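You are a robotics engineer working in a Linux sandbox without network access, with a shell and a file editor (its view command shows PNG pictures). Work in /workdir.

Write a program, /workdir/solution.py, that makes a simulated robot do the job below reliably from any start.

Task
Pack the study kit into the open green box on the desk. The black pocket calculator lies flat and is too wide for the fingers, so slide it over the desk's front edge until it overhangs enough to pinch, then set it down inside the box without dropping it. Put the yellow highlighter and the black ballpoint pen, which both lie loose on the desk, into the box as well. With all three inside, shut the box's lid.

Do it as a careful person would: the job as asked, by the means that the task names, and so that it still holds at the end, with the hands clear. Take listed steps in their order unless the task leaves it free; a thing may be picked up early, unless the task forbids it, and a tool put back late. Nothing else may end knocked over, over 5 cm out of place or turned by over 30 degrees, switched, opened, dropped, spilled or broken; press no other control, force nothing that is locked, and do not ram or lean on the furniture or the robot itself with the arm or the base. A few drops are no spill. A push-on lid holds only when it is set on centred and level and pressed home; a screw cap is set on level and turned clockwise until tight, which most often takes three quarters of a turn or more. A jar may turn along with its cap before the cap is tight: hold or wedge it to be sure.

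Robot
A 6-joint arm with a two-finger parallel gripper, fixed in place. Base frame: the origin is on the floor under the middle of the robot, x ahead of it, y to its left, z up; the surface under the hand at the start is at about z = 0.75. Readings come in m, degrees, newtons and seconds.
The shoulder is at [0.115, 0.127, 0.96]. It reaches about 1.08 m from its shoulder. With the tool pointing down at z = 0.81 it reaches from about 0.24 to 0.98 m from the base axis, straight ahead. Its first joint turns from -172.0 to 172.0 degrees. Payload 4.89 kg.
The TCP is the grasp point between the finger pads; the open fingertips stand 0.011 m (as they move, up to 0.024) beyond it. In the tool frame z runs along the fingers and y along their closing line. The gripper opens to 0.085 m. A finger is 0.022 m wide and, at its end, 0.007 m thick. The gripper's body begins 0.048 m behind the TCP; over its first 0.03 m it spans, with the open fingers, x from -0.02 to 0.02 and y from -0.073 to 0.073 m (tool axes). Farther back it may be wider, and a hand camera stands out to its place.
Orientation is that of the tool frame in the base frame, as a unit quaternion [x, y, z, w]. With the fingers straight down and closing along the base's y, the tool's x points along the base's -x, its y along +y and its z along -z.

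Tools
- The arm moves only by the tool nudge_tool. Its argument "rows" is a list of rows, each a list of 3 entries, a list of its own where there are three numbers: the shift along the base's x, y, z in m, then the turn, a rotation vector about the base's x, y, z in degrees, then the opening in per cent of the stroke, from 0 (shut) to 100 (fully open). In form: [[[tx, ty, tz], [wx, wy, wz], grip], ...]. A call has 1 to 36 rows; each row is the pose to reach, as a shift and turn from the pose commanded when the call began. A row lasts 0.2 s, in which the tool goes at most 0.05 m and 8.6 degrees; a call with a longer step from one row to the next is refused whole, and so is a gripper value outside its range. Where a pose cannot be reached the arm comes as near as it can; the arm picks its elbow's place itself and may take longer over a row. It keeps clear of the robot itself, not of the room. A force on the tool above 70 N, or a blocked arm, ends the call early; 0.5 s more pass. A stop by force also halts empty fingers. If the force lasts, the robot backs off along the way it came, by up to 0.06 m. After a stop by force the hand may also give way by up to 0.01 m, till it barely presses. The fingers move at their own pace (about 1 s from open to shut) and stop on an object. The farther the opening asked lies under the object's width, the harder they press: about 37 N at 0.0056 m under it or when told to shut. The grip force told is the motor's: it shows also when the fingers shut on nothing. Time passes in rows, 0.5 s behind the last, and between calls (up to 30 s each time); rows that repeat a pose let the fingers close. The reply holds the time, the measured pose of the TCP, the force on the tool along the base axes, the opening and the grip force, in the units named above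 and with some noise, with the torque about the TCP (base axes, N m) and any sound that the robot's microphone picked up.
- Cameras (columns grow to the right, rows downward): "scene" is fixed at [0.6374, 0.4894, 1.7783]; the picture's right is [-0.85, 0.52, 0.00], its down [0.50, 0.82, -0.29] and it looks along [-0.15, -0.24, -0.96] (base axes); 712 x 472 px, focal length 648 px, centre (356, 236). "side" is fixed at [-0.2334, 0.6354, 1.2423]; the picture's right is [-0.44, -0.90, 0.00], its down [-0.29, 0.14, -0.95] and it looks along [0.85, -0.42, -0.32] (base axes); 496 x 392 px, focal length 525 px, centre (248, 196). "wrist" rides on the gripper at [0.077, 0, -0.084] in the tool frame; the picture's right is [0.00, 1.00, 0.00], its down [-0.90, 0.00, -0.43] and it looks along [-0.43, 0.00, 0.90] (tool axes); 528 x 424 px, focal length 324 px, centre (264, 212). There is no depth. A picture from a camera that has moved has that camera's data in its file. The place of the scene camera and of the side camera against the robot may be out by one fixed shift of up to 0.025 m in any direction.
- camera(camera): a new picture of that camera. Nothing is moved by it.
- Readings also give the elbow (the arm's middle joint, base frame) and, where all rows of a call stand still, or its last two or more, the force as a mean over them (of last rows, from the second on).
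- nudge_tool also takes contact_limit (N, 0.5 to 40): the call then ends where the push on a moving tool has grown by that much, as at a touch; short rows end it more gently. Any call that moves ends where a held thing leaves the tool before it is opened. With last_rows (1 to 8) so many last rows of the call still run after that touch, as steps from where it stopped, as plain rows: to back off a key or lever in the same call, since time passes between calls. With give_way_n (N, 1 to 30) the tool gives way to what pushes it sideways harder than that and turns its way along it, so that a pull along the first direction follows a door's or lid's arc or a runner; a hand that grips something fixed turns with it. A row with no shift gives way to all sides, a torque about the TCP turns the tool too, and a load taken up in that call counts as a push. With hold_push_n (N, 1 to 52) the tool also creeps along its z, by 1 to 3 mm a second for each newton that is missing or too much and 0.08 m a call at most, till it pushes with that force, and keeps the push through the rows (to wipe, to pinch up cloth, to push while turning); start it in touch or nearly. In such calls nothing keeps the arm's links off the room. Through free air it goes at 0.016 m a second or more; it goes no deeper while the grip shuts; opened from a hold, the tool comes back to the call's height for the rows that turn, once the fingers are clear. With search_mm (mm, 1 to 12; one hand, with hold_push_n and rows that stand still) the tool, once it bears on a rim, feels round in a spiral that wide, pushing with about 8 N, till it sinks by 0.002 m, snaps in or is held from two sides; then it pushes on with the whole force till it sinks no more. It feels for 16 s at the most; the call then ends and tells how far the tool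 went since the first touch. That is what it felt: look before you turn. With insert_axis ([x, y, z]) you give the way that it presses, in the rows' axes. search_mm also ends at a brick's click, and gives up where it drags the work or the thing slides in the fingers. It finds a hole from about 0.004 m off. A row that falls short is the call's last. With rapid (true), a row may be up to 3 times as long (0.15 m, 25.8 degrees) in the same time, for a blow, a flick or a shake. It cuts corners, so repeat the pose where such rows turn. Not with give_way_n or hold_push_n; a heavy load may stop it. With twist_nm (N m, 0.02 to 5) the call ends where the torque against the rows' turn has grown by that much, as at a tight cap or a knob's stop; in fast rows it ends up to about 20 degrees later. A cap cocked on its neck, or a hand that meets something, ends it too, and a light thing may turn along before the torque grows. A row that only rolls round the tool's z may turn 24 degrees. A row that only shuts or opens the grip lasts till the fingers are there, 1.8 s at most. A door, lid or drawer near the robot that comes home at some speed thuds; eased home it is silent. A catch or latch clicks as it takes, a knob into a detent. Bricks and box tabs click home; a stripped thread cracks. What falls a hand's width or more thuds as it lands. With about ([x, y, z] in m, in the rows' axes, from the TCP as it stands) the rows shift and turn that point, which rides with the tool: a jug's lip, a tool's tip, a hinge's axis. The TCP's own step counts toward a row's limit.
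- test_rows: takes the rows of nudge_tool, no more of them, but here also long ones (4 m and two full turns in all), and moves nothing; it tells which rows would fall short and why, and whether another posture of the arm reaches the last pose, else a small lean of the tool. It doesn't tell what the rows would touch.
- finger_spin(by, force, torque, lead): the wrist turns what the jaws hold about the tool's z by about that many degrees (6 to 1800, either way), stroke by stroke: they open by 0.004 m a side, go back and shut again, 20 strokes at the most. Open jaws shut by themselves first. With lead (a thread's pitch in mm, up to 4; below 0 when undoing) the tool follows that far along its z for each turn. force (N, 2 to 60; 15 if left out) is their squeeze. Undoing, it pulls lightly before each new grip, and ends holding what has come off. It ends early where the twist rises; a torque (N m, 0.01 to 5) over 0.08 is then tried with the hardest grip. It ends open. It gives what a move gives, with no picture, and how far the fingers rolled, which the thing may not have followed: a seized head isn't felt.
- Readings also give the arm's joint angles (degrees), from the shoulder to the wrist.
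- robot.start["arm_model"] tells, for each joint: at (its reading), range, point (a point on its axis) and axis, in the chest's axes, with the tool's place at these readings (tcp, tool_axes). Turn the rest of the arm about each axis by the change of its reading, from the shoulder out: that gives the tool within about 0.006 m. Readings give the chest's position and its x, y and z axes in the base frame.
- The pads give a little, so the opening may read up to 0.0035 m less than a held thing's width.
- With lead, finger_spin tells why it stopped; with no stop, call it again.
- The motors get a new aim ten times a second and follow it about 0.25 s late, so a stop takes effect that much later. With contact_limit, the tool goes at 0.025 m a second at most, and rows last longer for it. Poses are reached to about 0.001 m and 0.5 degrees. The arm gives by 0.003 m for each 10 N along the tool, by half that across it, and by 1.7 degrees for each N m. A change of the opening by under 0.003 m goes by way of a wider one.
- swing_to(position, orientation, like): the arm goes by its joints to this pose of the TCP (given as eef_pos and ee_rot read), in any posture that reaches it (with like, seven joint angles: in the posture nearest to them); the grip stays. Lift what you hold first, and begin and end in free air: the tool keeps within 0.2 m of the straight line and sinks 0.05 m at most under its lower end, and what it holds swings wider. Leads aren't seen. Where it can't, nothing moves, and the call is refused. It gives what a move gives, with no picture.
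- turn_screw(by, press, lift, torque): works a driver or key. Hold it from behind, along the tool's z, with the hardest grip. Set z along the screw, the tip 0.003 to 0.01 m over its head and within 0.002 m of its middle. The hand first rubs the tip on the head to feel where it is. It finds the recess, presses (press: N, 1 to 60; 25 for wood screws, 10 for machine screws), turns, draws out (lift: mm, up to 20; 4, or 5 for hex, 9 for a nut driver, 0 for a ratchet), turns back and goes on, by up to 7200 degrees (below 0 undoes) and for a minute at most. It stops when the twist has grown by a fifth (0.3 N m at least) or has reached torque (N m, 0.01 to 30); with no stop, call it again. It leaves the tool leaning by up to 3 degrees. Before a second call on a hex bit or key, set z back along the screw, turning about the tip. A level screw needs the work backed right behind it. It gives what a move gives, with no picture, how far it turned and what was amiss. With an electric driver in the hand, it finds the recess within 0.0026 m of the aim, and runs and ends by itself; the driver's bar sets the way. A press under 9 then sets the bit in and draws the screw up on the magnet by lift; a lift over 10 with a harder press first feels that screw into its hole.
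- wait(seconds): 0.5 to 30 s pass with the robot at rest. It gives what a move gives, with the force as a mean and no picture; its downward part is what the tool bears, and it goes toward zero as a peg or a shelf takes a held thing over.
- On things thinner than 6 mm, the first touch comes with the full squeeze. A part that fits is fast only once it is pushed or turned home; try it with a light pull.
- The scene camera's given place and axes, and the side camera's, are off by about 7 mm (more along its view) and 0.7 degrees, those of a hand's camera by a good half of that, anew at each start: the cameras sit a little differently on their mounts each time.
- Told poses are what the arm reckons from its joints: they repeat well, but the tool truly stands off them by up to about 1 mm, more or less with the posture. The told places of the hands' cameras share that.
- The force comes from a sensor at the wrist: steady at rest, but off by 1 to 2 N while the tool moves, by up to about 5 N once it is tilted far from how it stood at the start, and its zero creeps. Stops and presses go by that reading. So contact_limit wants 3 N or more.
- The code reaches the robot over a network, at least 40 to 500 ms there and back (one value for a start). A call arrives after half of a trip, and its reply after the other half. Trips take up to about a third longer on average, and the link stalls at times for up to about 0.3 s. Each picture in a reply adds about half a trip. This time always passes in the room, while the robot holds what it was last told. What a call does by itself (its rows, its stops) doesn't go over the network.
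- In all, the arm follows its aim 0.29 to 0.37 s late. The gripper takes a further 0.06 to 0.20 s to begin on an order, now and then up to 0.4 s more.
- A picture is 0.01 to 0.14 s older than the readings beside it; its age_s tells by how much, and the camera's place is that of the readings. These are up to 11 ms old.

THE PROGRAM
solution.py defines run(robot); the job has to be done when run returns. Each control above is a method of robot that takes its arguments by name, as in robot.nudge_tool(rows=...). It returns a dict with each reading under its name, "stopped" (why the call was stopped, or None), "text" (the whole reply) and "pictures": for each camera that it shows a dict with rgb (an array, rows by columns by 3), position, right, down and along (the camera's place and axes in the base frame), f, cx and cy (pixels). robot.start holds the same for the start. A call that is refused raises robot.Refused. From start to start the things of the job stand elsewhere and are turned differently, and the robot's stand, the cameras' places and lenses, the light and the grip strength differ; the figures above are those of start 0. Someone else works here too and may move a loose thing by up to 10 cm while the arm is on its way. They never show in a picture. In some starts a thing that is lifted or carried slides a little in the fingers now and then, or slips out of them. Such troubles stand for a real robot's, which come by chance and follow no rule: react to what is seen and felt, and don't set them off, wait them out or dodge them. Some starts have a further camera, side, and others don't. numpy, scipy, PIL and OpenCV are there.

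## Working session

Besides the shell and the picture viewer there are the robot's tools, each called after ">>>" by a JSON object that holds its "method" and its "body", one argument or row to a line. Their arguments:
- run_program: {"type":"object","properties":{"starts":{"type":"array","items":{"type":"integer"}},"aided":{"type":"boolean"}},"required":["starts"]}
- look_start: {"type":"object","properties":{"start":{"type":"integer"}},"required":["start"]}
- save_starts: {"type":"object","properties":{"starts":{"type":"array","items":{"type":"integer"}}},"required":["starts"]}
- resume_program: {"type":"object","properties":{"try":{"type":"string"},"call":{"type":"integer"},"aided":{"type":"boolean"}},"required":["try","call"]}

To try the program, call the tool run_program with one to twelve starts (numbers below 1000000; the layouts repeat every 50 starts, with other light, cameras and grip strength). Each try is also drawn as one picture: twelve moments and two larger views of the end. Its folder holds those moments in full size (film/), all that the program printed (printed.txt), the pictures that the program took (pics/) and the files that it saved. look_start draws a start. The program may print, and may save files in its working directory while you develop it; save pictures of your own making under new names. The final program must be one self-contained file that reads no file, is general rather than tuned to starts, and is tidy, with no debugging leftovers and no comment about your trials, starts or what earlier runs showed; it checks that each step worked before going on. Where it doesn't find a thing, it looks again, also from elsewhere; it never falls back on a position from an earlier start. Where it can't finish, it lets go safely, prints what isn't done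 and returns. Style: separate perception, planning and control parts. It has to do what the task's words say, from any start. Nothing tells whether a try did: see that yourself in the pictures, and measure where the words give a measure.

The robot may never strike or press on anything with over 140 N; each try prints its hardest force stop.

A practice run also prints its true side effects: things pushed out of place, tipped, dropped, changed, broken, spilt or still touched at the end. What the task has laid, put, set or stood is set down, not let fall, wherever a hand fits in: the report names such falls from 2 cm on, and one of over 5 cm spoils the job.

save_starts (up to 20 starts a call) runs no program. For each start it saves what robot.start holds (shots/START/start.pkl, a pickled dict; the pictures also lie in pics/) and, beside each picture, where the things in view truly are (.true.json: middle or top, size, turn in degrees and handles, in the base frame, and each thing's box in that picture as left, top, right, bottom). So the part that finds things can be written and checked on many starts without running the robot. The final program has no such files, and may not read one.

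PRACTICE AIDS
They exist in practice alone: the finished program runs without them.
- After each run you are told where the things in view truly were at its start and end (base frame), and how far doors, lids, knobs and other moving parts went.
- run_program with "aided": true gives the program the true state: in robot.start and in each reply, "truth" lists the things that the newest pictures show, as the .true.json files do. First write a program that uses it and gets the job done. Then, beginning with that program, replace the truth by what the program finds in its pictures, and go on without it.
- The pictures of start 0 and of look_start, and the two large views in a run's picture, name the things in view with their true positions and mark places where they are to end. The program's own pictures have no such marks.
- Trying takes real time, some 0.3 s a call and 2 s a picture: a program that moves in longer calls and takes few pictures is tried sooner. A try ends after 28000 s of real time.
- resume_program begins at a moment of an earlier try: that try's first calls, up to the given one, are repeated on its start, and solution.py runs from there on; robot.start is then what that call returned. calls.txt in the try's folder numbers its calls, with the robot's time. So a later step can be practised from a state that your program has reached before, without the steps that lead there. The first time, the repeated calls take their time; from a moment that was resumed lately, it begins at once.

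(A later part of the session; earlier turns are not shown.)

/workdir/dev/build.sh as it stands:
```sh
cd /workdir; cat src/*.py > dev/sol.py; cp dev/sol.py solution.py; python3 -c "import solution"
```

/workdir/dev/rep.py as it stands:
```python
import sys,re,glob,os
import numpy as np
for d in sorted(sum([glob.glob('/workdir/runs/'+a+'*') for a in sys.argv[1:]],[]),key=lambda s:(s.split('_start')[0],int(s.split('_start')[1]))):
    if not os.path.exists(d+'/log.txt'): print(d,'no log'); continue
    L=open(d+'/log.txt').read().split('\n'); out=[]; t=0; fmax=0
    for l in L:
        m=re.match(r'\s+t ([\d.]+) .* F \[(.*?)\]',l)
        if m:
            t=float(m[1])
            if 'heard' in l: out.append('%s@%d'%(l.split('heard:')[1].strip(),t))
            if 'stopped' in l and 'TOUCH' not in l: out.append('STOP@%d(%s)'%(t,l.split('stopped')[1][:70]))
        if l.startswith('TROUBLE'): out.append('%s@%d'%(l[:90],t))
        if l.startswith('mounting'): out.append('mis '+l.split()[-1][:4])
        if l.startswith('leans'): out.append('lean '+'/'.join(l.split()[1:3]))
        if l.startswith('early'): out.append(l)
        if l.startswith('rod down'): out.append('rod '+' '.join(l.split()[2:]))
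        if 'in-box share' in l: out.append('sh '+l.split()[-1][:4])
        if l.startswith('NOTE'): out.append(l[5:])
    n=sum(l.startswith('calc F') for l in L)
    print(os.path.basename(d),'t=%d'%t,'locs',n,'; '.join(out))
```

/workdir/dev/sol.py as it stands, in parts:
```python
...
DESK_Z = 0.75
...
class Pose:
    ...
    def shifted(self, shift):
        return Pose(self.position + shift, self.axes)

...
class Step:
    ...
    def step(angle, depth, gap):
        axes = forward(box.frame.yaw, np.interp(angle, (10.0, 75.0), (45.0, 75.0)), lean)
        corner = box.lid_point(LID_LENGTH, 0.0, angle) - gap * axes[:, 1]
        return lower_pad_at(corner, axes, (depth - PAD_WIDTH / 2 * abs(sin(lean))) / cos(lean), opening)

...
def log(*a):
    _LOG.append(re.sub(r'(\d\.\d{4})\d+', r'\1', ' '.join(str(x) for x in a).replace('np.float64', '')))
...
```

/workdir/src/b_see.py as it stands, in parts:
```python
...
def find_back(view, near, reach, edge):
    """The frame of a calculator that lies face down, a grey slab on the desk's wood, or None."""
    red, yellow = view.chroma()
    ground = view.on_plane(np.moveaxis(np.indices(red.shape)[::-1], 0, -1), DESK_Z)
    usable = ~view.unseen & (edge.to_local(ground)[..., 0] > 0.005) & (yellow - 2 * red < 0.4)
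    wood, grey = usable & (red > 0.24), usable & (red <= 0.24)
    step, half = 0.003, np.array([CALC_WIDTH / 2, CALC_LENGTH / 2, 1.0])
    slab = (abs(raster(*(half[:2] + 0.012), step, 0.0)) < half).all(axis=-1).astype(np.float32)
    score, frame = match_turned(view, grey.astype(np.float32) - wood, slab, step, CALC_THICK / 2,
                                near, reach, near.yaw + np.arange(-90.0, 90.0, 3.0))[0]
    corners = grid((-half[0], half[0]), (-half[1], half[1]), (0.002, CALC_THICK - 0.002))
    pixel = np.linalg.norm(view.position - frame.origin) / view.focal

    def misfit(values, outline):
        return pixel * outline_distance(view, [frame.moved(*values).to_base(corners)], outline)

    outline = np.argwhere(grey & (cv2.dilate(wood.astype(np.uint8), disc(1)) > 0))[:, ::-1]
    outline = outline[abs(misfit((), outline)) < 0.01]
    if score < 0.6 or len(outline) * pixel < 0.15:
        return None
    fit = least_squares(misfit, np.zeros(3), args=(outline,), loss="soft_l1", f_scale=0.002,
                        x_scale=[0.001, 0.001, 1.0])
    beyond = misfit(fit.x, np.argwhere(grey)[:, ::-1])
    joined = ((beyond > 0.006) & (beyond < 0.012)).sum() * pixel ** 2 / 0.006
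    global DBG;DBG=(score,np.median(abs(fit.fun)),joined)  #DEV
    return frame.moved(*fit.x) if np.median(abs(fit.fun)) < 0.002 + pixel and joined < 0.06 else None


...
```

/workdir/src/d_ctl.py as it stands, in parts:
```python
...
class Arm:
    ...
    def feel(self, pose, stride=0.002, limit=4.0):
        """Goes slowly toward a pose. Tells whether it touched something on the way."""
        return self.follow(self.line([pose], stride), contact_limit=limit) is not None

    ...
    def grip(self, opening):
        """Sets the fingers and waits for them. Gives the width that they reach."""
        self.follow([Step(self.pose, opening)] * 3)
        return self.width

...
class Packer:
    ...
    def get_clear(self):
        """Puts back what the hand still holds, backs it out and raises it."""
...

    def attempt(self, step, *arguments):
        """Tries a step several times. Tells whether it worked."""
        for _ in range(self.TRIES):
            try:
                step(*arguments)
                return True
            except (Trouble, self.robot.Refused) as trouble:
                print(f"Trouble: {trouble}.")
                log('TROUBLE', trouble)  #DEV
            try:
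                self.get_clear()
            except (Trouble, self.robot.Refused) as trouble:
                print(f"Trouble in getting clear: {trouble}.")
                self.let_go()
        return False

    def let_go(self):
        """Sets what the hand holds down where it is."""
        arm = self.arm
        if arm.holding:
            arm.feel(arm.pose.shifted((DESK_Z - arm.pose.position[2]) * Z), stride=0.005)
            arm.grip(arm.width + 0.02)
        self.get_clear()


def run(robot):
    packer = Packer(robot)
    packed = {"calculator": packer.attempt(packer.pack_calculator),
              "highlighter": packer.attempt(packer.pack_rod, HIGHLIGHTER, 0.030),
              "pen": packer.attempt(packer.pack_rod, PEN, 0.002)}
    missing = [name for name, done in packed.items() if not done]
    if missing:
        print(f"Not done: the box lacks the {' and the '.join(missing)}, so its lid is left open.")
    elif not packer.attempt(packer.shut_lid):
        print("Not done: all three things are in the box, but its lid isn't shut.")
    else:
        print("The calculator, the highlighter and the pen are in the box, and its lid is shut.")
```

```bash
cd /workdir && python3 - <<'EOF'
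p='src/d_ctl.py'
s=open(p).read()
a=s.index('    def attempt(self, step, *arguments):')
b=s.index('def run(robot):')
s=s[:a]+'''    def let_go(self):
        """Sets what the hand holds down where it is, and gets clear."""
        arm = self.arm
        if arm.holding:
            arm.feel(arm.pose.shifted((DESK_Z - arm.pose.position[2]) * Z), stride=0.005)
            arm.grip(arm.width + 0.02)
        self.get_clear()

    def works(self, step, *arguments):
        try:
            step(*arguments)
        except (Trouble, self.robot.Refused) as trouble:
            print(f"Trouble: {trouble}.")
            log('TROUBLE', trouble)  #DEV
            return False
        return True

    def attempt(self, step, *arguments):
        """Tries a step several times. Tells whether it worked."""
        for _ in range(self.TRIES):
            if self.works(step, *arguments):
                return True
            if not self.works(self.get_clear):
                self.works(self.let_go)
        return False


'''+s[b:]
open(p,'w').write(s)
p='src/b_see.py'
s=open(p).read()
s=s.replace('joined < 0.06','joined < 0.08')
open(p,'w').write(s)
EOF
sh dev/build.sh
```

```text
(no output)
```

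>>> {"method": "run_program", "body": {
  "starts": [51,103,157,208,262,316,371,424,478,533,585,639]
}}

```text
start 51: the program ran to its end; ended at 291 s after 125 calls; force stops 0; side effects: none; picture: runs/014_start51/film.png
truly, at the start (base frame, m): calculator middle [0.585, 0.187, 0.756], turned -76.0 degrees; keepsake box top [0.605, 0.453, 0.753], turned 180.0 degrees; highlighter middle [0.645, 0.053, 0.757], turned -90.0 degrees; keepsake box middle [0.605, 0.453, 0.788], turned -90.0 degrees; ballpoint pen middle [0.653, -0.097, 0.754], turned -90.0 degrees; keepsake box lid middle [0.706, 0.453, 0.896], turned to 105.0 degrees (shut 0.0, open 105.0)
truly, at the end (base frame, m): calculator middle [0.633, 0.45, 0.76], turned 2.0 degrees; highlighter middle [0.637, 0.45, 0.773], turned 1.0 degrees; keepsake box middle [0.607, 0.453, 0.788], turned -90.0 degrees; ballpoint pen middle [0.609, 0.45, 0.77], turned 1.0 degrees; keepsake box lid middle [0.607, 0.453, 0.833], turned to -0.0 degrees (shut 0.0, open 105.0); lid middle [0.766, 0.655, 0.923], turned -90.0 degrees; lamp head middle [0.86, 0.596, 1.206], turned to 0.0 degrees (shut 0.0, open 60.0); water bottle middle [0.766, 0.655, 0.839], turned -90.0 degrees; lid middle [0.768, 0.745, 0.92], turned -90.0 degrees; enter key middle [0.842, 0.532, 0.774], slid to -0.0 (shut 0.0, open 0.003); snack pouch middle [0.608, 0.837, 1.128], turned 0.0 degrees; glue bottle middle [0.52, 0.835, 1.108], turned 0.0 degrees; lid middle [0.52, 0.835, 1.161], turned 0.0 degrees; laptop middle [0.86, 0.258, 0.821], turned -90.0 degrees; flask middle [0.768, 0.745, 0.841], turned -90.0 degrees; laptop stand middle [0.855, 0.258, 0.797], turned -90.0 degrees
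truly, parts that move: keepsake box lid turns from 0 (shut) to 105 (open) degrees: 105 at the start, -0 to 105 on the way, -0 at the end; lamp head turns from 0 (shut) to 60 (open) degrees: 0 at the start, 0 to 0 on the way, 0 at the end; laptop lid turns from 0 (shut) to 114 (open) degrees: 114 at the start, 114 to 114 on the way, 114 at the end; laptop power button slides from 0 (shut) to 2 (open) mm: -0 at the start, -0 to -0 on the way, -0 at the end; left mouse button slides from 0 (shut) to 1 (open) mm: -0 at the start, -0 to -0 on the way, -0 at the end; enter key slides from 0 (shut) to 3 (open) mm: -0 at the start, -0 to -0 on the way, -0 at the end; lamp button slides from 0 (shut) to 2 (open) mm: -0 at the start, -0 to -0 on the way, -0 at the end; desk drawer slides from 0 (shut) to 320 (open) mm: 0 at the start, 0 to 0 on the way, 0 at the end
The calculator, the highlighter and the pen are in the box, and its lid is shut.

start 103: the program ran to its end; ended at 244 s after 107 calls; force stops 0; side effects: none; picture: runs/014_start103/film.png
truly, at the start (base frame, m): calculator middle [0.615, 0.223, 0.756], turned 4.0 degrees; keepsake box top [0.655, 0.453, 0.753], turned 180.0 degrees; highlighter middle [0.695, 0.053, 0.757], turned -90.0 degrees; keepsake box middle [0.655, 0.453, 0.788], turned -90.0 degrees; ballpoint pen middle [0.702, -0.097, 0.754], turned -90.0 degrees; keepsake box lid middle [0.756, 0.453, 0.896], turned to 105.0 degrees (shut 0.0, open 105.0)
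truly, at the end (base frame, m): calculator middle [0.682, 0.451, 0.76], turned 0.0 degrees; highlighter middle [0.687, 0.449, 0.773], turned 0.0 degrees; keepsake box middle [0.656, 0.453, 0.788], turned -90.0 degrees; ballpoint pen middle [0.658, 0.452, 0.77], turned 0.0 degrees; keepsake box lid middle [0.656, 0.453, 0.833], turned to -0.0 degrees (shut 0.0, open 105.0); lid middle [0.816, 0.655, 0.923], turned -90.0 degrees; lamp head middle [0.91, 0.595, 1.206], turned to 0.0 degrees (shut 0.0, open 60.0); water bottle middle [0.816, 0.655, 0.839], turned -90.0 degrees; enter key middle [0.892, 0.532, 0.774], slid to -0.0 (shut 0.0, open 0.003); flask middle [0.818, 0.745, 0.841], turned -90.0 degrees; laptop middle [0.911, 0.258, 0.821], turned -90.0 degrees; laptop stand middle [0.905, 0.258, 0.797], turned -90.0 degrees; laptop lid middle [1.032, 0.258, 0.991], turned to 114.0 degrees (shut 0.0, open 114.0)
truly, parts that move: keepsake box lid turns from 0 (shut) to 105 (open) degrees: 105 at the start, -0 to 105 on the way, -0 at the end; lamp head turns from 0 (shut) to 60 (open) degrees: 0 at the start, 0 to 0 on the way, 0 at the end; laptop lid turns from 0 (shut) to 114 (open) degrees: 114 at the start, 114 to 114 on the way, 114 at the end; laptop power button slides from 0 (shut) to 2 (open) mm: -0 at the start, -0 to -0 on the way, -0 at the end; left mouse button slides from 0 (shut) to 1 (open) mm: -0 at the start, -0 to -0 on the way, -0 at the end; space key slides from 0 (shut) to 3 (open) mm: -0 at the start, -0 to -0 on the way, -0 at the end; desk drawer slides from 0 (shut) to 320 (open) mm: 0 at the start, 0 to 0 on the way, 0 at the end; fan rotor turns from 0 (shut) to 360 (open) degrees: -0 at the start, -0 to -0 on the way, -0 at the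 end
The calculator, the highlighter and the pen are in the box, and its lid is shut.

start 157: the program ran to its end; ended at 283 s after 125 calls; force stops 0; side effects: none; picture: runs/014_start157/film.png
truly, at the start (base frame, m): calculator middle [0.584, 0.266, 0.756], turned -154.0 degrees; keepsake box top [0.605, 0.503, 0.753], turned 180.0 degrees; highlighter middle [0.645, 0.103, 0.757], turned -90.0 degrees; keepsake box middle [0.605, 0.503, 0.788], turned -90.0 degrees; ballpoint pen middle [0.652, -0.047, 0.754], turned -90.0 degrees; keepsake box lid middle [0.706, 0.503, 0.896], turned to 105.0 degrees (shut 0.0, open 105.0)
truly, at the end (base frame, m): calculator middle [0.631, 0.505, 0.76], turned -179.0 degrees; highlighter middle [0.64, 0.499, 0.773], turned 0.0 degrees; keepsake box middle [0.606, 0.503, 0.788], turned -90.0 degrees; ballpoint pen middle [0.609, 0.502, 0.77], turned 0.0 degrees; keepsake box lid middle [0.606, 0.503, 0.833], turned to -0.0 degrees (shut 0.0, open 105.0); lamp head middle [0.86, 0.645, 1.206], turned to 0.0 degrees (shut 0.0, open 60.0); water bottle middle [0.766, 0.705, 0.839], turned -90.0 degrees; lid middle [0.768, 0.795, 0.92], turned -90.0 degrees; enter key middle [0.842, 0.582, 0.774], slid to -0.0 (shut 0.0, open 0.003); laptop middle [0.86, 0.308, 0.821], turned -90.0 degrees; flask middle [0.768, 0.795, 0.841], turned -90.0 degrees; laptop stand middle [0.855, 0.308, 0.797], turned -90.0 degrees; laptop lid middle [0.982, 0.308, 0.991], turned to 114.0 degrees (shut 0.0, open 114.0)
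truly, parts that move: keepsake box lid turns from 0 (shut) to 105 (open) degrees: 105 at the start, -0 to 105 on the way, -0 at the end; lamp head turns from 0 (shut) to 60 (open) degrees: 0 at the start, 0 to 0 on the way, 0 at the end; laptop lid turns from 0 (shut) to 114 (open) degrees: 114 at the start, 114 to 114 on the way, 114 at the end; laptop power button slides from 0 (shut) to 2 (open) mm: -0 at the start, -0 to -0 on the way, -0 at the end; enter key slides from 0 (shut) to 3 (open) mm: -0 at the start, -0 to -0 on the way, -0 at the end; left mouse button slides from 0 (shut) to 1 (open) mm: -0 at the start, -0 to -0 on the way, -0 at the end; space key slides from 0 (shut) to 3 (open) mm: -0 at the start, -0 to -0 on the way, -0 at the end; desk drawer slides from 0 (shut) to 320 (open) mm: 0 at the start, 0 to 0 on the way, 0 at the end
The calculator, the highlighter and the pen are in the box, and its lid is shut.

start 208: the program ran to its end; ended at 280 s after 117 calls; force stops 0; side effects: none; picture: runs/014_start208/film.png
truly, at the start (base frame, m): calculator middle [0.544, 0.215, 0.756], turned -103.0 degrees; keepsake box top [0.555, 0.453, 0.753], turned 180.0 degrees; highlighter middle [0.595, 0.053, 0.757], turned -90.0 degrees; keepsake box middle [0.555, 0.453, 0.788], turned -90.0 degrees; ballpoint pen middle [0.603, -0.097, 0.754], turned -90.0 degrees; keepsake box lid middle [0.656, 0.453, 0.896], turned to 105.0 degrees (shut 0.0, open 105.0)
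truly, at the end (base frame, m): calculator middle [0.58, 0.455, 0.76], turned -180.0 degrees; highlighter middle [0.585, 0.451, 0.773], turned 1.0 degrees; keepsake box middle [0.556, 0.453, 0.788], turned -90.0 degrees; ballpoint pen middle [0.556, 0.452, 0.77], turned 1.0 degrees; keepsake box lid middle [0.556, 0.453, 0.833], turned to -0.0 degrees (shut 0.0, open 105.0); lid middle [0.716, 0.655, 0.923], turned -90.0 degrees; water bottle middle [0.716, 0.655, 0.839], turned -90.0 degrees; lid middle [0.718, 0.745, 0.92], turned -90.0 degrees; enter key middle [0.792, 0.532, 0.774], slid to -0.0 (shut 0.0, open 0.003); laptop middle [0.81, 0.258, 0.821], turned -90.0 degrees; flask middle [0.718, 0.745, 0.841], turned -90.0 degrees; laptop stand middle [0.805, 0.258, 0.797], turned -90.0 degrees; laptop lid middle [0.932, 0.258, 0.991], turned to 114.0 degrees (shut 0.0, open 114.0)
truly, parts that move: keepsake box lid turns from 0 (shut) to 105 (open) degrees: 105 at the start, -0 to 105 on the way, -0 at the end; laptop lid turns from 0 (shut) to 114 (open) degrees: 114 at the start, 114 to 114 on the way, 114 at the end; laptop power button slides from 0 (shut) to 2 (open) mm: -0 at the start, -0 to -0 on the way, -0 at the end; enter key slides from 0 (shut) to 3 (open) mm: -0 at the start, -0 to -0 on the way, -0 at the end; left mouse button slides from 0 (shut) to 1 (open) mm: -0 at the start, -0 to -0 on the way, -0 at the end; space key slides from 0 (shut) to 3 (open) mm: -0 at the start, -0 to -0 on the way, -0 at the end; desk drawer slides from 0 (shut) to 320 (open) mm: 0 at the start, 0 to 0 on the way, 0 at the end; phone stand plate turns from 0 (shut) to 50 (open) degrees: -0 at the start, -0 to -0 on the way, -0 at the end
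The calculator, the highlighter and the pen are in the box, and its lid is shut.

start 262: the program ran to its end; ended at 261 s after 119 calls; force stops 0; side effects: none; picture: runs/014_start262/film.png
truly, at the start (base frame, m): calculator middle [0.607, 0.276, 0.756], turned 35.0 degrees; keepsake box top [0.655, 0.503, 0.753], turned 180.0 degrees; highlighter middle [0.695, 0.103, 0.757], turned -90.0 degrees; keepsake box middle [0.655, 0.503, 0.788], turned -90.0 degrees; ballpoint pen middle [0.703, -0.047, 0.754], turned -90.0 degrees; keepsake box lid middle [0.756, 0.503, 0.896], turned to 105.0 degrees (shut 0.0, open 105.0)
truly, at the end (base frame, m): calculator middle [0.682, 0.503, 0.76], turned -2.0 degrees; highlighter middle [0.69, 0.5, 0.773], turned -1.0 degrees; keepsake box middle [0.658, 0.503, 0.788], turned -90.0 degrees; ballpoint pen middle [0.66, 0.501, 0.77], turned 0.0 degrees; keepsake box lid middle [0.658, 0.503, 0.833], turned to -0.0 degrees (shut 0.0, open 105.0); lid middle [0.816, 0.705, 0.923], turned -90.0 degrees; lamp head middle [0.91, 0.646, 1.206], turned to 0.0 degrees (shut 0.0, open 60.0); water bottle middle [0.816, 0.705, 0.839], turned -90.0 degrees; lid middle [0.818, 0.795, 0.92], turned -90.0 degrees; enter key middle [0.892, 0.582, 0.774], slid to -0.0 (shut 0.0, open 0.003); snack pouch middle [0.658, 0.887, 1.128], turned 0.0 degrees; glue bottle middle [0.57, 0.885, 1.108], turned 0.0 degrees; lid middle [0.57, 0.885, 1.161], turned 0.0 degrees; laptop middle [0.91, 0.308, 0.821], turned -90.0 degrees; flask middle [0.818, 0.795, 0.841], turned -90.0 degrees; laptop stand middle [0.905, 0.308, 0.797], turned -90.0 degrees
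truly, parts that move: keepsake box lid turns from 0 (shut) to 105 (open) degrees: 105 at the start, -0 to 105 on the way, -0 at the end; lamp head turns from 0 (shut) to 60 (open) degrees: 0 at the start, 0 to 0 on the way, 0 at the end; laptop lid turns from 0 (shut) to 114 (open) degrees: 114 at the start, 114 to 114 on the way, 114 at the end; laptop power button slides from 0 (shut) to 2 (open) mm: -0 at the start, -0 to -0 on the way, -0 at the end; enter key slides from 0 (shut) to 3 (open) mm: -0 at the start, -0 to -0 on the way, -0 at the end; left mouse button slides from 0 (shut) to 1 (open) mm: -0 at the start, -0 to -0 on the way, -0 at the end; desk drawer slides from 0 (shut) to 320 (open) mm: 0 at the start, 0 to 0 on the way, 0 at the end; fan rotor turns from 0 (shut) to 360 (open) degrees: -0 at the start, -0 to -0 on the way, -0 at the end
The calculator, the highlighter and the pen are in the box, and its lid is shut.

start 316: the program ran to its end; ended at 281 s after 118 calls; force stops 0; side effects: none; picture: runs/014_start316/film.png
truly, at the start (base frame, m): calculator middle [0.576, 0.218, 0.756], turned -154.0 degrees; keepsake box top [0.605, 0.453, 0.753], turned 180.0 degrees; highlighter middle [0.645, 0.053, 0.757], turned -90.0 degrees; keepsake box middle [0.605, 0.453, 0.788], turned -90.0 degrees; ballpoint pen middle [0.652, -0.097, 0.754], turned -90.0 degrees; keepsake box lid middle [0.706, 0.453, 0.896], turned to 105.0 degrees (shut 0.0, open 105.0)
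truly, at the end (base frame, m): calculator middle [0.631, 0.453, 0.76], turned 180.0 degrees; highlighter middle [0.641, 0.45, 0.773], turned 0.0 degrees; keepsake box middle [0.607, 0.453, 0.788], turned -90.0 degrees; ballpoint pen middle [0.61, 0.45, 0.77], turned 1.0 degrees; keepsake box lid middle [0.607, 0.453, 0.833], turned to -0.0 degrees (shut 0.0, open 105.0); lid middle [0.766, 0.655, 0.923], turned -90.0 degrees; lamp head middle [0.86, 0.595, 1.206], turned to 0.0 degrees (shut 0.0, open 60.0); water bottle middle [0.766, 0.655, 0.839], turned -90.0 degrees; lid middle [0.768, 0.745, 0.92], turned -90.0 degrees; enter key middle [0.842, 0.532, 0.774], slid to -0.0 (shut 0.0, open 0.003); laptop middle [0.861, 0.258, 0.821], turned -90.0 degrees; flask middle [0.768, 0.745, 0.841], turned -90.0 degrees; laptop stand middle [0.855, 0.258, 0.797], turned -90.0 degrees; laptop lid middle [0.982, 0.258, 0.991], turned to 114.0 degrees (shut 0.0, open 114.0)
truly, parts that move: keepsake box lid turns from 0 (shut) to 105 (open) degrees: 105 at the start, -0 to 105 on the way, -0 at the end; lamp head turns from 0 (shut) to 60 (open) degrees: 0 at the start, 0 to 0 on the way, 0 at the end; laptop lid turns from 0 (shut) to 114 (open) degrees: 114 at the start, 114 to 114 on the way, 114 at the end; laptop power button slides from 0 (shut) to 2 (open) mm: -0 at the start, -0 to -0 on the way, -0 at the end; enter key slides from 0 (shut) to 3 (open) mm: -0 at the start, -0 to -0 on the way, -0 at the end; left mouse button slides from 0 (shut) to 1 (open) mm: -0 at the start, -0 to -0 on the way, -0 at the end; space key slides from 0 (shut) to 3 (open) mm: -0 at the start, -0 to -0 on the way, -0 at the end; desk drawer slides from 0 (shut) to 320 (open)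 mm: 0 at the start, 0 to 0 on the way, 0 at the end
The calculator, the highlighter and the pen are in the box, and its lid is shut.

start 371: the program ran to its end; ended at 291 s after 110 calls; force stops 0; side effects: none; picture: runs/014_start371/film.png
truly, at the start (base frame, m): calculator middle [0.594, 0.23, 0.756], turned -6.0 degrees; keepsake box top [0.605, 0.453, 0.753], turned 180.0 degrees; highlighter middle [0.645, 0.053, 0.757], turned -90.0 degrees; keepsake box middle [0.605, 0.453, 0.788], turned -90.0 degrees; ballpoint pen middle [0.652, -0.097, 0.754], turned -90.0 degrees; keepsake box lid middle [0.706, 0.453, 0.896], turned to 105.0 degrees (shut 0.0, open 105.0)
truly, at the end (base frame, m): calculator middle [0.633, 0.451, 0.76], turned -1.0 degrees; highlighter middle [0.639, 0.449, 0.773], turned 0.0 degrees; keepsake box middle [0.607, 0.453, 0.788], turned -90.0 degrees; ballpoint pen middle [0.609, 0.451, 0.77], turned 0.0 degrees; keepsake box lid middle [0.607, 0.453, 0.833], turned to -0.0 degrees (shut 0.0, open 105.0); lid middle [0.766, 0.655, 0.923], turned -90.0 degrees; lamp head middle [0.86, 0.595, 1.206], turned to 0.0 degrees (shut 0.0, open 60.0); water bottle middle [0.766, 0.655, 0.839], turned -90.0 degrees; lid middle [0.768, 0.745, 0.92], turned -90.0 degrees; enter key middle [0.842, 0.532, 0.774], slid to -0.0 (shut 0.0, open 0.003); laptop middle [0.861, 0.258, 0.821], turned -90.0 degrees; flask middle [0.768, 0.745, 0.841], turned -90.0 degrees; laptop stand middle [0.855, 0.258, 0.797], turned -90.0 degrees; laptop lid middle [0.982, 0.258, 0.991], turned to 114.0 degrees (shut 0.0, open 114.0)
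truly, parts that move: keepsake box lid turns from 0 (shut) to 105 (open) degrees: 105 at the start, -0 to 105 on the way, -0 at the end; lamp head turns from 0 (shut) to 60 (open) degrees: 0 at the start, 0 to 0 on the way, 0 at the end; laptop lid turns from 0 (shut) to 114 (open) degrees: 114 at the start, 114 to 114 on the way, 114 at the end; laptop power button slides from 0 (shut) to 2 (open) mm: -0 at the start, -0 to -0 on the way, -0 at the end; enter key slides from 0 (shut) to 3 (open) mm: -0 at the start, -0 to -0 on the way, -0 at the end; left mouse button slides from 0 (shut) to 1 (open) mm: -0 at the start, -0 to -0 on the way, -0 at the end; lamp button slides from 0 (shut) to 2 (open) mm: -0 at the start, -0 to -0 on the way, -0 at the end; desk drawer slides from 0 (shut) to 320 (open) mm: 0 at the start, 0 to 0 on the way, 0 at the end
The calculator, the highlighter and the pen are in the box, and its lid is shut.

start 424: the program ran to its end; ended at 275 s after 117 calls; force stops 0; side effects: none; picture: runs/014_start424/film.png
truly, at the start (base frame, m): calculator middle [0.524, 0.191, 0.756], turned -151.0 degrees; keepsake box top [0.555, 0.453, 0.753], turned 180.0 degrees; highlighter middle [0.595, 0.053, 0.757], turned -90.0 degrees; keepsake box middle [0.555, 0.453, 0.788], turned -90.0 degrees; ballpoint pen middle [0.603, -0.097, 0.754], turned -90.0 degrees; keepsake box lid middle [0.656, 0.453, 0.896], turned to 105.0 degrees (shut 0.0, open 105.0)
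truly, at the end (base frame, m): calculator middle [0.582, 0.455, 0.76], turned -180.0 degrees; highlighter middle [0.587, 0.448, 0.773], turned 1.0 degrees; keepsake box middle [0.557, 0.453, 0.788], turned -90.0 degrees; ballpoint pen middle [0.559, 0.45, 0.77], turned 1.0 degrees; keepsake box lid middle [0.557, 0.453, 0.833], turned to -0.0 degrees (shut 0.0, open 105.0); lamp head middle [0.81, 0.596, 1.206], turned to 0.0 degrees (shut 0.0, open 60.0); water bottle middle [0.716, 0.655, 0.839], turned -90.0 degrees; lid middle [0.718, 0.745, 0.92], turned -90.0 degrees; enter key middle [0.792, 0.532, 0.774], slid to -0.0 (shut 0.0, open 0.003); snack pouch middle [0.558, 0.837, 1.128], turned 0.0 degrees; glue bottle middle [0.47, 0.835, 1.108], turned 0.0 degrees; lid middle [0.47, 0.835, 1.161], turned 0.0 degrees; laptop middle [0.81, 0.258, 0.821], turned -90.0 degrees; flask middle [0.718, 0.745, 0.841], turned -90.0 degrees; laptop stand middle [0.805, 0.258, 0.797], turned -90.0 degrees; laptop lid middle [0.932, 0.258, 0.991], turned to 114.0 degrees (shut 0.0, open 114.0)
truly, parts that move: keepsake box lid turns from 0 (shut) to 105 (open) degrees: 105 at the start, -0 to 105 on the way, -0 at the end; lamp head turns from 0 (shut) to 60 (open) degrees: 0 at the start, 0 to 0 on the way, 0 at the end; laptop lid turns from 0 (shut) to 114 (open) degrees: 114 at the start, 114 to 114 on the way, 114 at the end; laptop power button slides from 0 (shut) to 2 (open) mm: -0 at the start, -0 to -0 on the way, -0 at the end; left mouse button slides from 0 (shut) to 1 (open) mm: -0 at the start, -0 to -0 on the way, -0 at the end; enter key slides from 0 (shut) to 3 (open) mm: -0 at the start, -0 to -0 on the way, -0 at the end; desk drawer slides from 0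 (shut) to 320 (open) mm: 0 at the start, 0 to 0 on the way, 0 at the end; phone stand plate turns from 0 (shut) to 50 (open) degrees: -0 at the start, -0 to -0 on the way, -0 at the end
The calculator, the highlighter and the pen are in the box, and its lid is shut.

start 478: the program ran to its end; ended at 258 s after 119 calls; force stops 0; side effects: none; picture: runs/014_start478/film.png
truly, at the start (base frame, m): calculator middle [0.606, 0.265, 0.756], turned -150.0 degrees; keepsake box top [0.655, 0.503, 0.753], turned 180.0 degrees; highlighter middle [0.695, 0.103, 0.757], turned -90.0 degrees; keepsake box middle [0.655, 0.503, 0.788], turned -90.0 degrees; ballpoint pen middle [0.703, -0.047, 0.754], turned -90.0 degrees; keepsake box lid middle [0.756, 0.503, 0.896], turned to 105.0 degrees (shut 0.0, open 105.0); fan rotor middle [0.574, -0.322, 0.838], turned to -0.0 degrees (shut 0.0, open 360.0)
truly, at the end (base frame, m): calculator middle [0.683, 0.504, 0.76], turned -180.0 degrees; highlighter middle [0.688, 0.497, 0.773], turned 1.0 degrees; keepsake box middle [0.658, 0.503, 0.788], turned -90.0 degrees; ballpoint pen middle [0.66, 0.5, 0.77], turned 1.0 degrees; keepsake box lid middle [0.658, 0.503, 0.833], turned to -0.0 degrees (shut 0.0, open 105.0); lid middle [0.816, 0.705, 0.923], turned -90.0 degrees; lamp head middle [0.91, 0.646, 1.206], turned to 0.0 degrees (shut 0.0, open 60.0); water bottle middle [0.816, 0.705, 0.839], turned -90.0 degrees; lid middle [0.818, 0.795, 0.92], turned -90.0 degrees; enter key middle [0.892, 0.582, 0.774], slid to -0.0 (shut 0.0, open 0.003); laptop middle [0.91, 0.308, 0.821], turned -90.0 degrees; flask middle [0.818, 0.795, 0.841], turned -90.0 degrees; laptop stand middle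 [0.905, 0.308, 0.797], turned -90.0 degrees; laptop lid middle [1.032, 0.308, 0.991], turned to 114.0 degrees (shut 0.0, open 114.0)
truly, parts that move: keepsake box lid turns from 0 (shut) to 105 (open) degrees: 105 at the start, -0 to 105 on the way, -0 at the end; fan rotor turns from 0 (shut) to 360 (open) degrees: -0 at the start, -0 to -0 on the way, -0 at the end; lamp head turns from 0 (shut) to 60 (open) degrees: 0 at the start, 0 to 0 on the way, 0 at the end; laptop lid turns from 0 (shut) to 114 (open) degrees: 114 at the start, 114 to 114 on the way, 114 at the end; enter key slides from 0 (shut) to 3 (open) mm: -0 at the start, -0 to -0 on the way, -0 at the end; laptop power button slides from 0 (shut) to 2 (open) mm: -0 at the start, -0 to -0 on the way, -0 at the end; left mouse button slides from 0 (shut) to 1 (open) mm: -0 at the start, -0 to -0 on the way, -0 at the end; lamp button slides from 0 (shut) to 2 (open) mm: -0 at the start, -0 to -0 on the way, -0 at the end
The calculator, the highlighter and the pen are in the box, and its lid is shut.

start 533: the program ran to its end; ended at 266 s after 106 calls; force stops 0; side effects: none; picture: runs/014_start533/film.png
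truly, at the start (base frame, m): calculator middle [0.583, 0.136, 0.756], turned 179.0 degrees; keepsake box top [0.605, 0.403, 0.753], turned 180.0 degrees; highlighter middle [0.645, 0.003, 0.757], turned -90.0 degrees; keepsake box middle [0.605, 0.403, 0.788], turned -90.0 degrees; ballpoint pen middle [0.652, -0.147, 0.754], turned -90.0 degrees; keepsake box lid middle [0.706, 0.403, 0.896], turned to 105.0 degrees (shut 0.0, open 105.0)
truly, at the end (base frame, m): calculator middle [0.633, 0.404, 0.76], turned -178.0 degrees; highlighter middle [0.64, 0.399, 0.773], turned 0.0 degrees; keepsake box middle [0.608, 0.403, 0.788], turned -90.0 degrees; ballpoint pen middle [0.612, 0.4, 0.77], turned 0.0 degrees; keepsake box lid middle [0.608, 0.403, 0.833], turned to -0.0 degrees (shut 0.0, open 105.0); lid middle [0.766, 0.605, 0.923], turned -90.0 degrees; lamp head middle [0.86, 0.545, 1.206], turned to 0.0 degrees (shut 0.0, open 60.0); water bottle middle [0.766, 0.605, 0.839], turned -90.0 degrees; lid middle [0.768, 0.695, 0.92], turned -90.0 degrees; enter key middle [0.842, 0.482, 0.774], slid to -0.0 (shut 0.0, open 0.003); snack pouch middle [0.608, 0.787, 1.128], turned 0.0 degrees; glue bottle middle [0.52, 0.785, 1.108], turned 0.0 degrees; laptop middle [0.861, 0.208, 0.821], turned -90.0 degrees; lid middle [0.52, 0.785, 1.161], turned 0.0 degrees; flask middle [0.768, 0.695, 0.841], turned -90.0 degrees; laptop stand middle [0.855, 0.208, 0.797], turned -90.0 degrees
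truly, parts that move: keepsake box lid turns from 0 (shut) to 105 (open) degrees: 105 at the start, -0 to 105 on the way, -0 at the end; lamp head turns from 0 (shut) to 60 (open) degrees: 0 at the start, 0 to 0 on the way, 0 at the end; laptop lid turns from 0 (shut) to 114 (open) degrees: 114 at the start, 114 to 114 on the way, 114 at the end; laptop power button slides from 0 (shut) to 2 (open) mm: -0 at the start, -0 to -0 on the way, -0 at the end; left mouse button slides from 0 (shut) to 1 (open) mm: -0 at the start, -0 to -0 on the way, -0 at the end; enter key slides from 0 (shut) to 3 (open) mm: -0 at the start, -0 to -0 on the way, -0 at the end; lamp button slides from 0 (shut) to 2 (open) mm: -0 at the start, -0 to -0 on the way, -0 at the end; desk drawer slides from 0 (shut) to 320 (open) mm: 0 at the start, 0 to 0 on the way, 0 at the end
The calculator, the highlighter and the pen are in the box, and its lid is shut.

start 585: the program ran to its end; ended at 315 s after 118 calls; force stops 0; side effects: none; picture: runs/014_start585/film.png
truly, at the start (base frame, m): calculator middle [0.511, 0.14, 0.756], turned -134.0 degrees; keepsake box top [0.555, 0.403, 0.753], turned 180.0 degrees; highlighter middle [0.595, 0.003, 0.757], turned -90.0 degrees; keepsake box middle [0.555, 0.403, 0.788], turned -90.0 degrees; ballpoint pen middle [0.602, -0.147, 0.754], turned -90.0 degrees; keepsake box lid middle [0.656, 0.403, 0.896], turned to 105.0 degrees (shut 0.0, open 105.0)
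truly, at the end (base frame, m): calculator middle [0.582, 0.404, 0.76], turned -178.0 degrees; highlighter middle [0.589, 0.398, 0.773], turned 2.0 degrees; keepsake box middle [0.558, 0.403, 0.788], turned -90.0 degrees; ballpoint pen middle [0.561, 0.4, 0.77], turned 1.0 degrees; keepsake box lid middle [0.558, 0.403, 0.833], turned to -0.0 degrees (shut 0.0, open 105.0); lid middle [0.716, 0.605, 0.923], turned -90.0 degrees; water bottle middle [0.716, 0.605, 0.839], turned -90.0 degrees; enter key middle [0.792, 0.482, 0.774], slid to -0.0 (shut 0.0, open 0.003); laptop middle [0.811, 0.208, 0.821], turned -90.0 degrees; flask middle [0.718, 0.695, 0.841], turned -90.0 degrees; laptop stand middle [0.805, 0.208, 0.797], turned -90.0 degrees; laptop lid middle [0.932, 0.208, 0.991], turned to 114.0 degrees (shut 0.0, open 114.0)
truly, parts that move: keepsake box lid turns from 0 (shut) to 105 (open) degrees: 105 at the start, -0 to 105 on the way, -0 at the end; enter key slides from 0 (shut) to 3 (open) mm: -0 at the start, -0 to -0 on the way, -0 at the end; laptop lid turns from 0 (shut) to 114 (open) degrees: 114 at the start, 114 to 114 on the way, 114 at the end; laptop power button slides from 0 (shut) to 2 (open) mm: -0 at the start, -0 to -0 on the way, -0 at the end; left mouse button slides from 0 (shut) to 1 (open) mm: -0 at the start, -0 to -0 on the way, -0 at the end; space key slides from 0 (shut) to 3 (open) mm: -0 at the start, -0 to -0 on the way, -0 at the end; desk drawer slides from 0 (shut) to 320 (open) mm: 0 at the start, 0 to 0 on the way, 0 at the end; phone stand plate turns from 0 (shut) to 50 (open) degrees: -0 at the start, -0 to -0 on the way, -0 at the end
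The calculator, the highlighter and the pen are in the box, and its lid is shut.

start 639: the program ran to its end; ended at 259 s after 118 calls; force stops 0; side effects: none; picture: runs/014_start639/film.png
truly, at the start (base frame, m): calculator middle [0.56, 0.267, 0.756], turned -132.0 degrees; keepsake box top [0.605, 0.503, 0.753], turned 180.0 degrees; highlighter middle [0.645, 0.103, 0.757], turned -90.0 degrees; keepsake box middle [0.605, 0.503, 0.788], turned -90.0 degrees; ballpoint pen middle [0.652, -0.047, 0.754], turned -90.0 degrees; keepsake box lid middle [0.706, 0.503, 0.896], turned to 105.0 degrees (shut 0.0, open 105.0)
truly, at the end (base frame, m): calculator middle [0.633, 0.505, 0.76], turned -178.0 degrees; highlighter middle [0.637, 0.499, 0.773], turned 0.0 degrees; keepsake box middle [0.607, 0.503, 0.788], turned -90.0 degrees; ballpoint pen middle [0.609, 0.501, 0.77], turned 0.0 degrees; keepsake box lid middle [0.607, 0.503, 0.833], turned to -0.0 degrees (shut 0.0, open 105.0); lid middle [0.766, 0.705, 0.923], turned -90.0 degrees; lamp head middle [0.86, 0.645, 1.206], turned to 0.0 degrees (shut 0.0, open 60.0); water bottle middle [0.766, 0.705, 0.839], turned -90.0 degrees; lid middle [0.768, 0.795, 0.92], turned -90.0 degrees; enter key middle [0.842, 0.582, 0.774], slid to -0.0 (shut 0.0, open 0.003); laptop middle [0.861, 0.308, 0.821], turned -90.0 degrees; flask middle [0.768, 0.795, 0.841], turned -90.0 degrees; laptop stand middle [0.855, 0.308, 0.797], turned -90.0 degrees; laptop lid middle [0.982, 0.308, 0.991], turned to 114.0 degrees (shut 0.0, open 114.0)
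truly, parts that move: keepsake box lid turns from 0 (shut) to 105 (open) degrees: 105 at the start, -0 to 105 on the way, -0 at the end; lamp head turns from 0 (shut) to 60 (open) degrees: 0 at the start, 0 to 0 on the way, 0 at the end; laptop lid turns from 0 (shut) to 114 (open) degrees: 114 at the start, 114 to 114 on the way, 114 at the end; enter key slides from 0 (shut) to 3 (open) mm: -0 at the start, -0 to -0 on the way, -0 at the end; laptop power button slides from 0 (shut) to 2 (open) mm: -0 at the start, -0 to -0 on the way, -0 at the end; left mouse button slides from 0 (shut) to 1 (open) mm: -0 at the start, -0 to -0 on the way, -0 at the end; space key slides from 0 (shut) to 3 (open) mm: -0 at the start, -0 to -0 on the way, -0 at the end; desk drawer slides from 0 (shut) to 320 (open) mm: 0 at the start, 0 to 0 on the way, 0 at the end
The calculator, the highlighter and the pen are in the box, and its lid is shut.
```

```bash
cd /workdir && python3 dev/rep.py 014; cat dev/fault.py
```

```text
014_start51 t=290 locs 4 mis 0.16; press -6.0 84.0/3.3 [0.39 0.99]; press -0.1 3.8/-2.7 [0.72 0.   0.05]; press -0.3 0.7/0.6 [0.6  0.96]; lean 0.0/12.0; early 0.0024; touch -0.9; mid 1.00/0.00; rod 0.0192 -16.0; sh 1.0; touch -0.4; mid 1.00/0.00; rod 0.0167 0.0; sh 0.92; thud@277
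014_start103 t=243 locs 2 mis 0.16; press -0.2 0.7/0.4 [0.62 0.96]; lean 0.0/12.0; early 0.0020; touch -1.1; mid 1.00/0.00; rod 0.0191 -16.0; sh 0.99; touch -0.7; mid 1.00/0.00; rod 0.0163 0.0; sh 0.92; thud@230
014_start157 t=282 locs 4 mis 0.18; press -1.0 71.3/3.1 [0.63 0.98]; press -0.8 0.8/-0.5 [0.64 0.97]; press -0.6 0.4/-0.3 [0.61 0.97]; lean 0.0/12.0; early 0.0014; touch -1.4; mid 1.00/0.00; rod 0.0188 -16.0; sh 1.0; touch -0.7; mid 1.00/0.00; rod 0.0159 0.0; sh 1.0; thud@269
014_start208 t=279 locs 3 mis 0.21; press -1.2 0.1/-0.6 [0.58 0.94]; press -1.0 0.8/-0.2 [0.64 0.96]; lean 0.0/0.0; early 0.0019; touch -2.0; mid 1.00/0.00; rod 0.0179 -16.0; sh 1.0; touch -1.4; mid 1.00/0.00; rod 0.0150 0.0; sh 0.99; thud@265
014_start262 t=260 locs 3 mis 0.26; press -0.5 1.1/0.1 [0.64 0.97]; press -0.5 1.0/0.5 [0.59 0.96]; lean 0.0/24.0; early 0.0013; touch -1.4; mid 1.00/0.00; rod 0.0189 -16.0; sh 1.0; touch -0.8; mid 1.00/0.00; rod 0.0161 0.0; sh 0.93; thud@247
014_start316 t=280 locs 3 mis 0.17; press -0.9 0.9/-0.7 [0.64 0.97]; press -1.1 0.4/-0.4 [0.63 0.97]; lean 0.0/12.0; early 0.0010; touch -1.8; mid 1.00/0.00; rod 0.0183 -16.0; sh 0.99; touch -0.9; mid 1.00/0.00; rod 0.0159 0.0; sh 0.96; thud@267
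014_start371 t=290 locs 2 mis 0.16; press -0.3 0.8/0.6 [0.64 0.96]; lean 0.0/12.0; early 0.0009; touch -1.1; mid 1.00/0.00; rod 0.0191 -16.0; sh 0.99; touch -0.6; mid 1.00/0.00; rod 0.0164 0.0; sh 0.95; thud@275
014_start424 t=274 locs 3 mis 0.21; press -0.4 0.6/-0.6 [0.68 0.97]; press -0.3 1.0/-0.2 [0.65 0.96]; lean 0.0/0.0; early 0.0024; touch -1.1; mid 1.00/0.00; rod 0.0191 -16.0; sh 0.99; touch -0.5; mid 1.00/0.00; rod 0.0163 0.0; sh 0.95; thud@260
014_start478 t=258 locs 3 mis 0.20; press 0.0 1.3/-0.5 [0.62 0.96]; press 0.2 1.0/-0.4 [0.6  0.97]; lean 0.0/24.0; early 0.0022; touch -0.5; mid 1.00/0.00; rod 0.0195 -16.0; sh 1.0; touch -0.3; mid 1.00/0.00; rod 0.0171 0.0; sh 1.0; thud@245
014_start533 t=265 locs 2 mis 0.20; press -0.6 0.2/-0.3 [0.58 0.96]; lean 0.0/0.0; early 0.0010; touch -1.4; mid 1.00/0.00; rod 0.0189 -16.0; sh 0.99; touch -0.8; mid 1.00/0.00; rod 0.0161 0.0; sh 0.97
014_start585 t=314 locs 3 mis 0.17; press -0.6 0.8/-0.4 [0.6  0.94]; press -0.5 1.3/-0.3 [0.61 0.96]; lean -10.0/0.0; early 0.0014; touch -1.1; mid 1.00/0.00; rod 0.0190 -16.0; sh 0.99; touch -0.5; mid 1.00/0.00; rod 0.0163 0.0; sh 0.95; thud@299
014_start639 t=258 locs 3 mis 0.19; press -0.8 1.4/-0.2 [0.65 0.96]; press -0.8 1.2/-0.3 [0.62 0.97]; lean 0.0/12.0; early 0.0007; touch -1.4; mid 1.00/0.00; rod 0.0187 -16.0; sh 1.0; touch -0.8; mid 1.00/0.00; rod 0.0160 0.0; sh 0.91; thud@246

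_follow = Arm.follow
_FAULT = {}
def _faulty(self, steps, **options):
    if not _FAULT:
        rng = np.random.default_rng(int(self.robot.start['pictures']['wrist']['rgb'].sum()))
        _FAULT.update(c=int(rng.integers(1, 50)), h=int(rng.integers(2, 36)), p=int(rng.integers(2, 36)))
        log('NOTE', _FAULT)
    if self.holding and steps[-1].opening == 0:
        k = 'h' if self.width > 0.0135 else 'c' if self.flipped else 'p'
        n = _FAULT[k]
        _FAULT[k] -= len(steps)
        if 0 < n <= len(steps):
            r = _follow(self, steps[:n], **options)
            if r: return r
            _follow(self, [Step(self.pose, 0.07 if k == 'c' else 0.03)] * 3)
            if k == 'c':
                _follow(self, self.line([self.pose.shifted(-0.03 * self.pose.axes[:, 2])], 0.03))
            _follow(self, [Step(self.pose, 0.0)] * 3)
            log('NOTE dropped', k, self.pose.position.round(3), 'w', self.width)
            return 'stopped: FAULT'
    return _follow(self, steps, **options)
Arm.follow = _faulty
```

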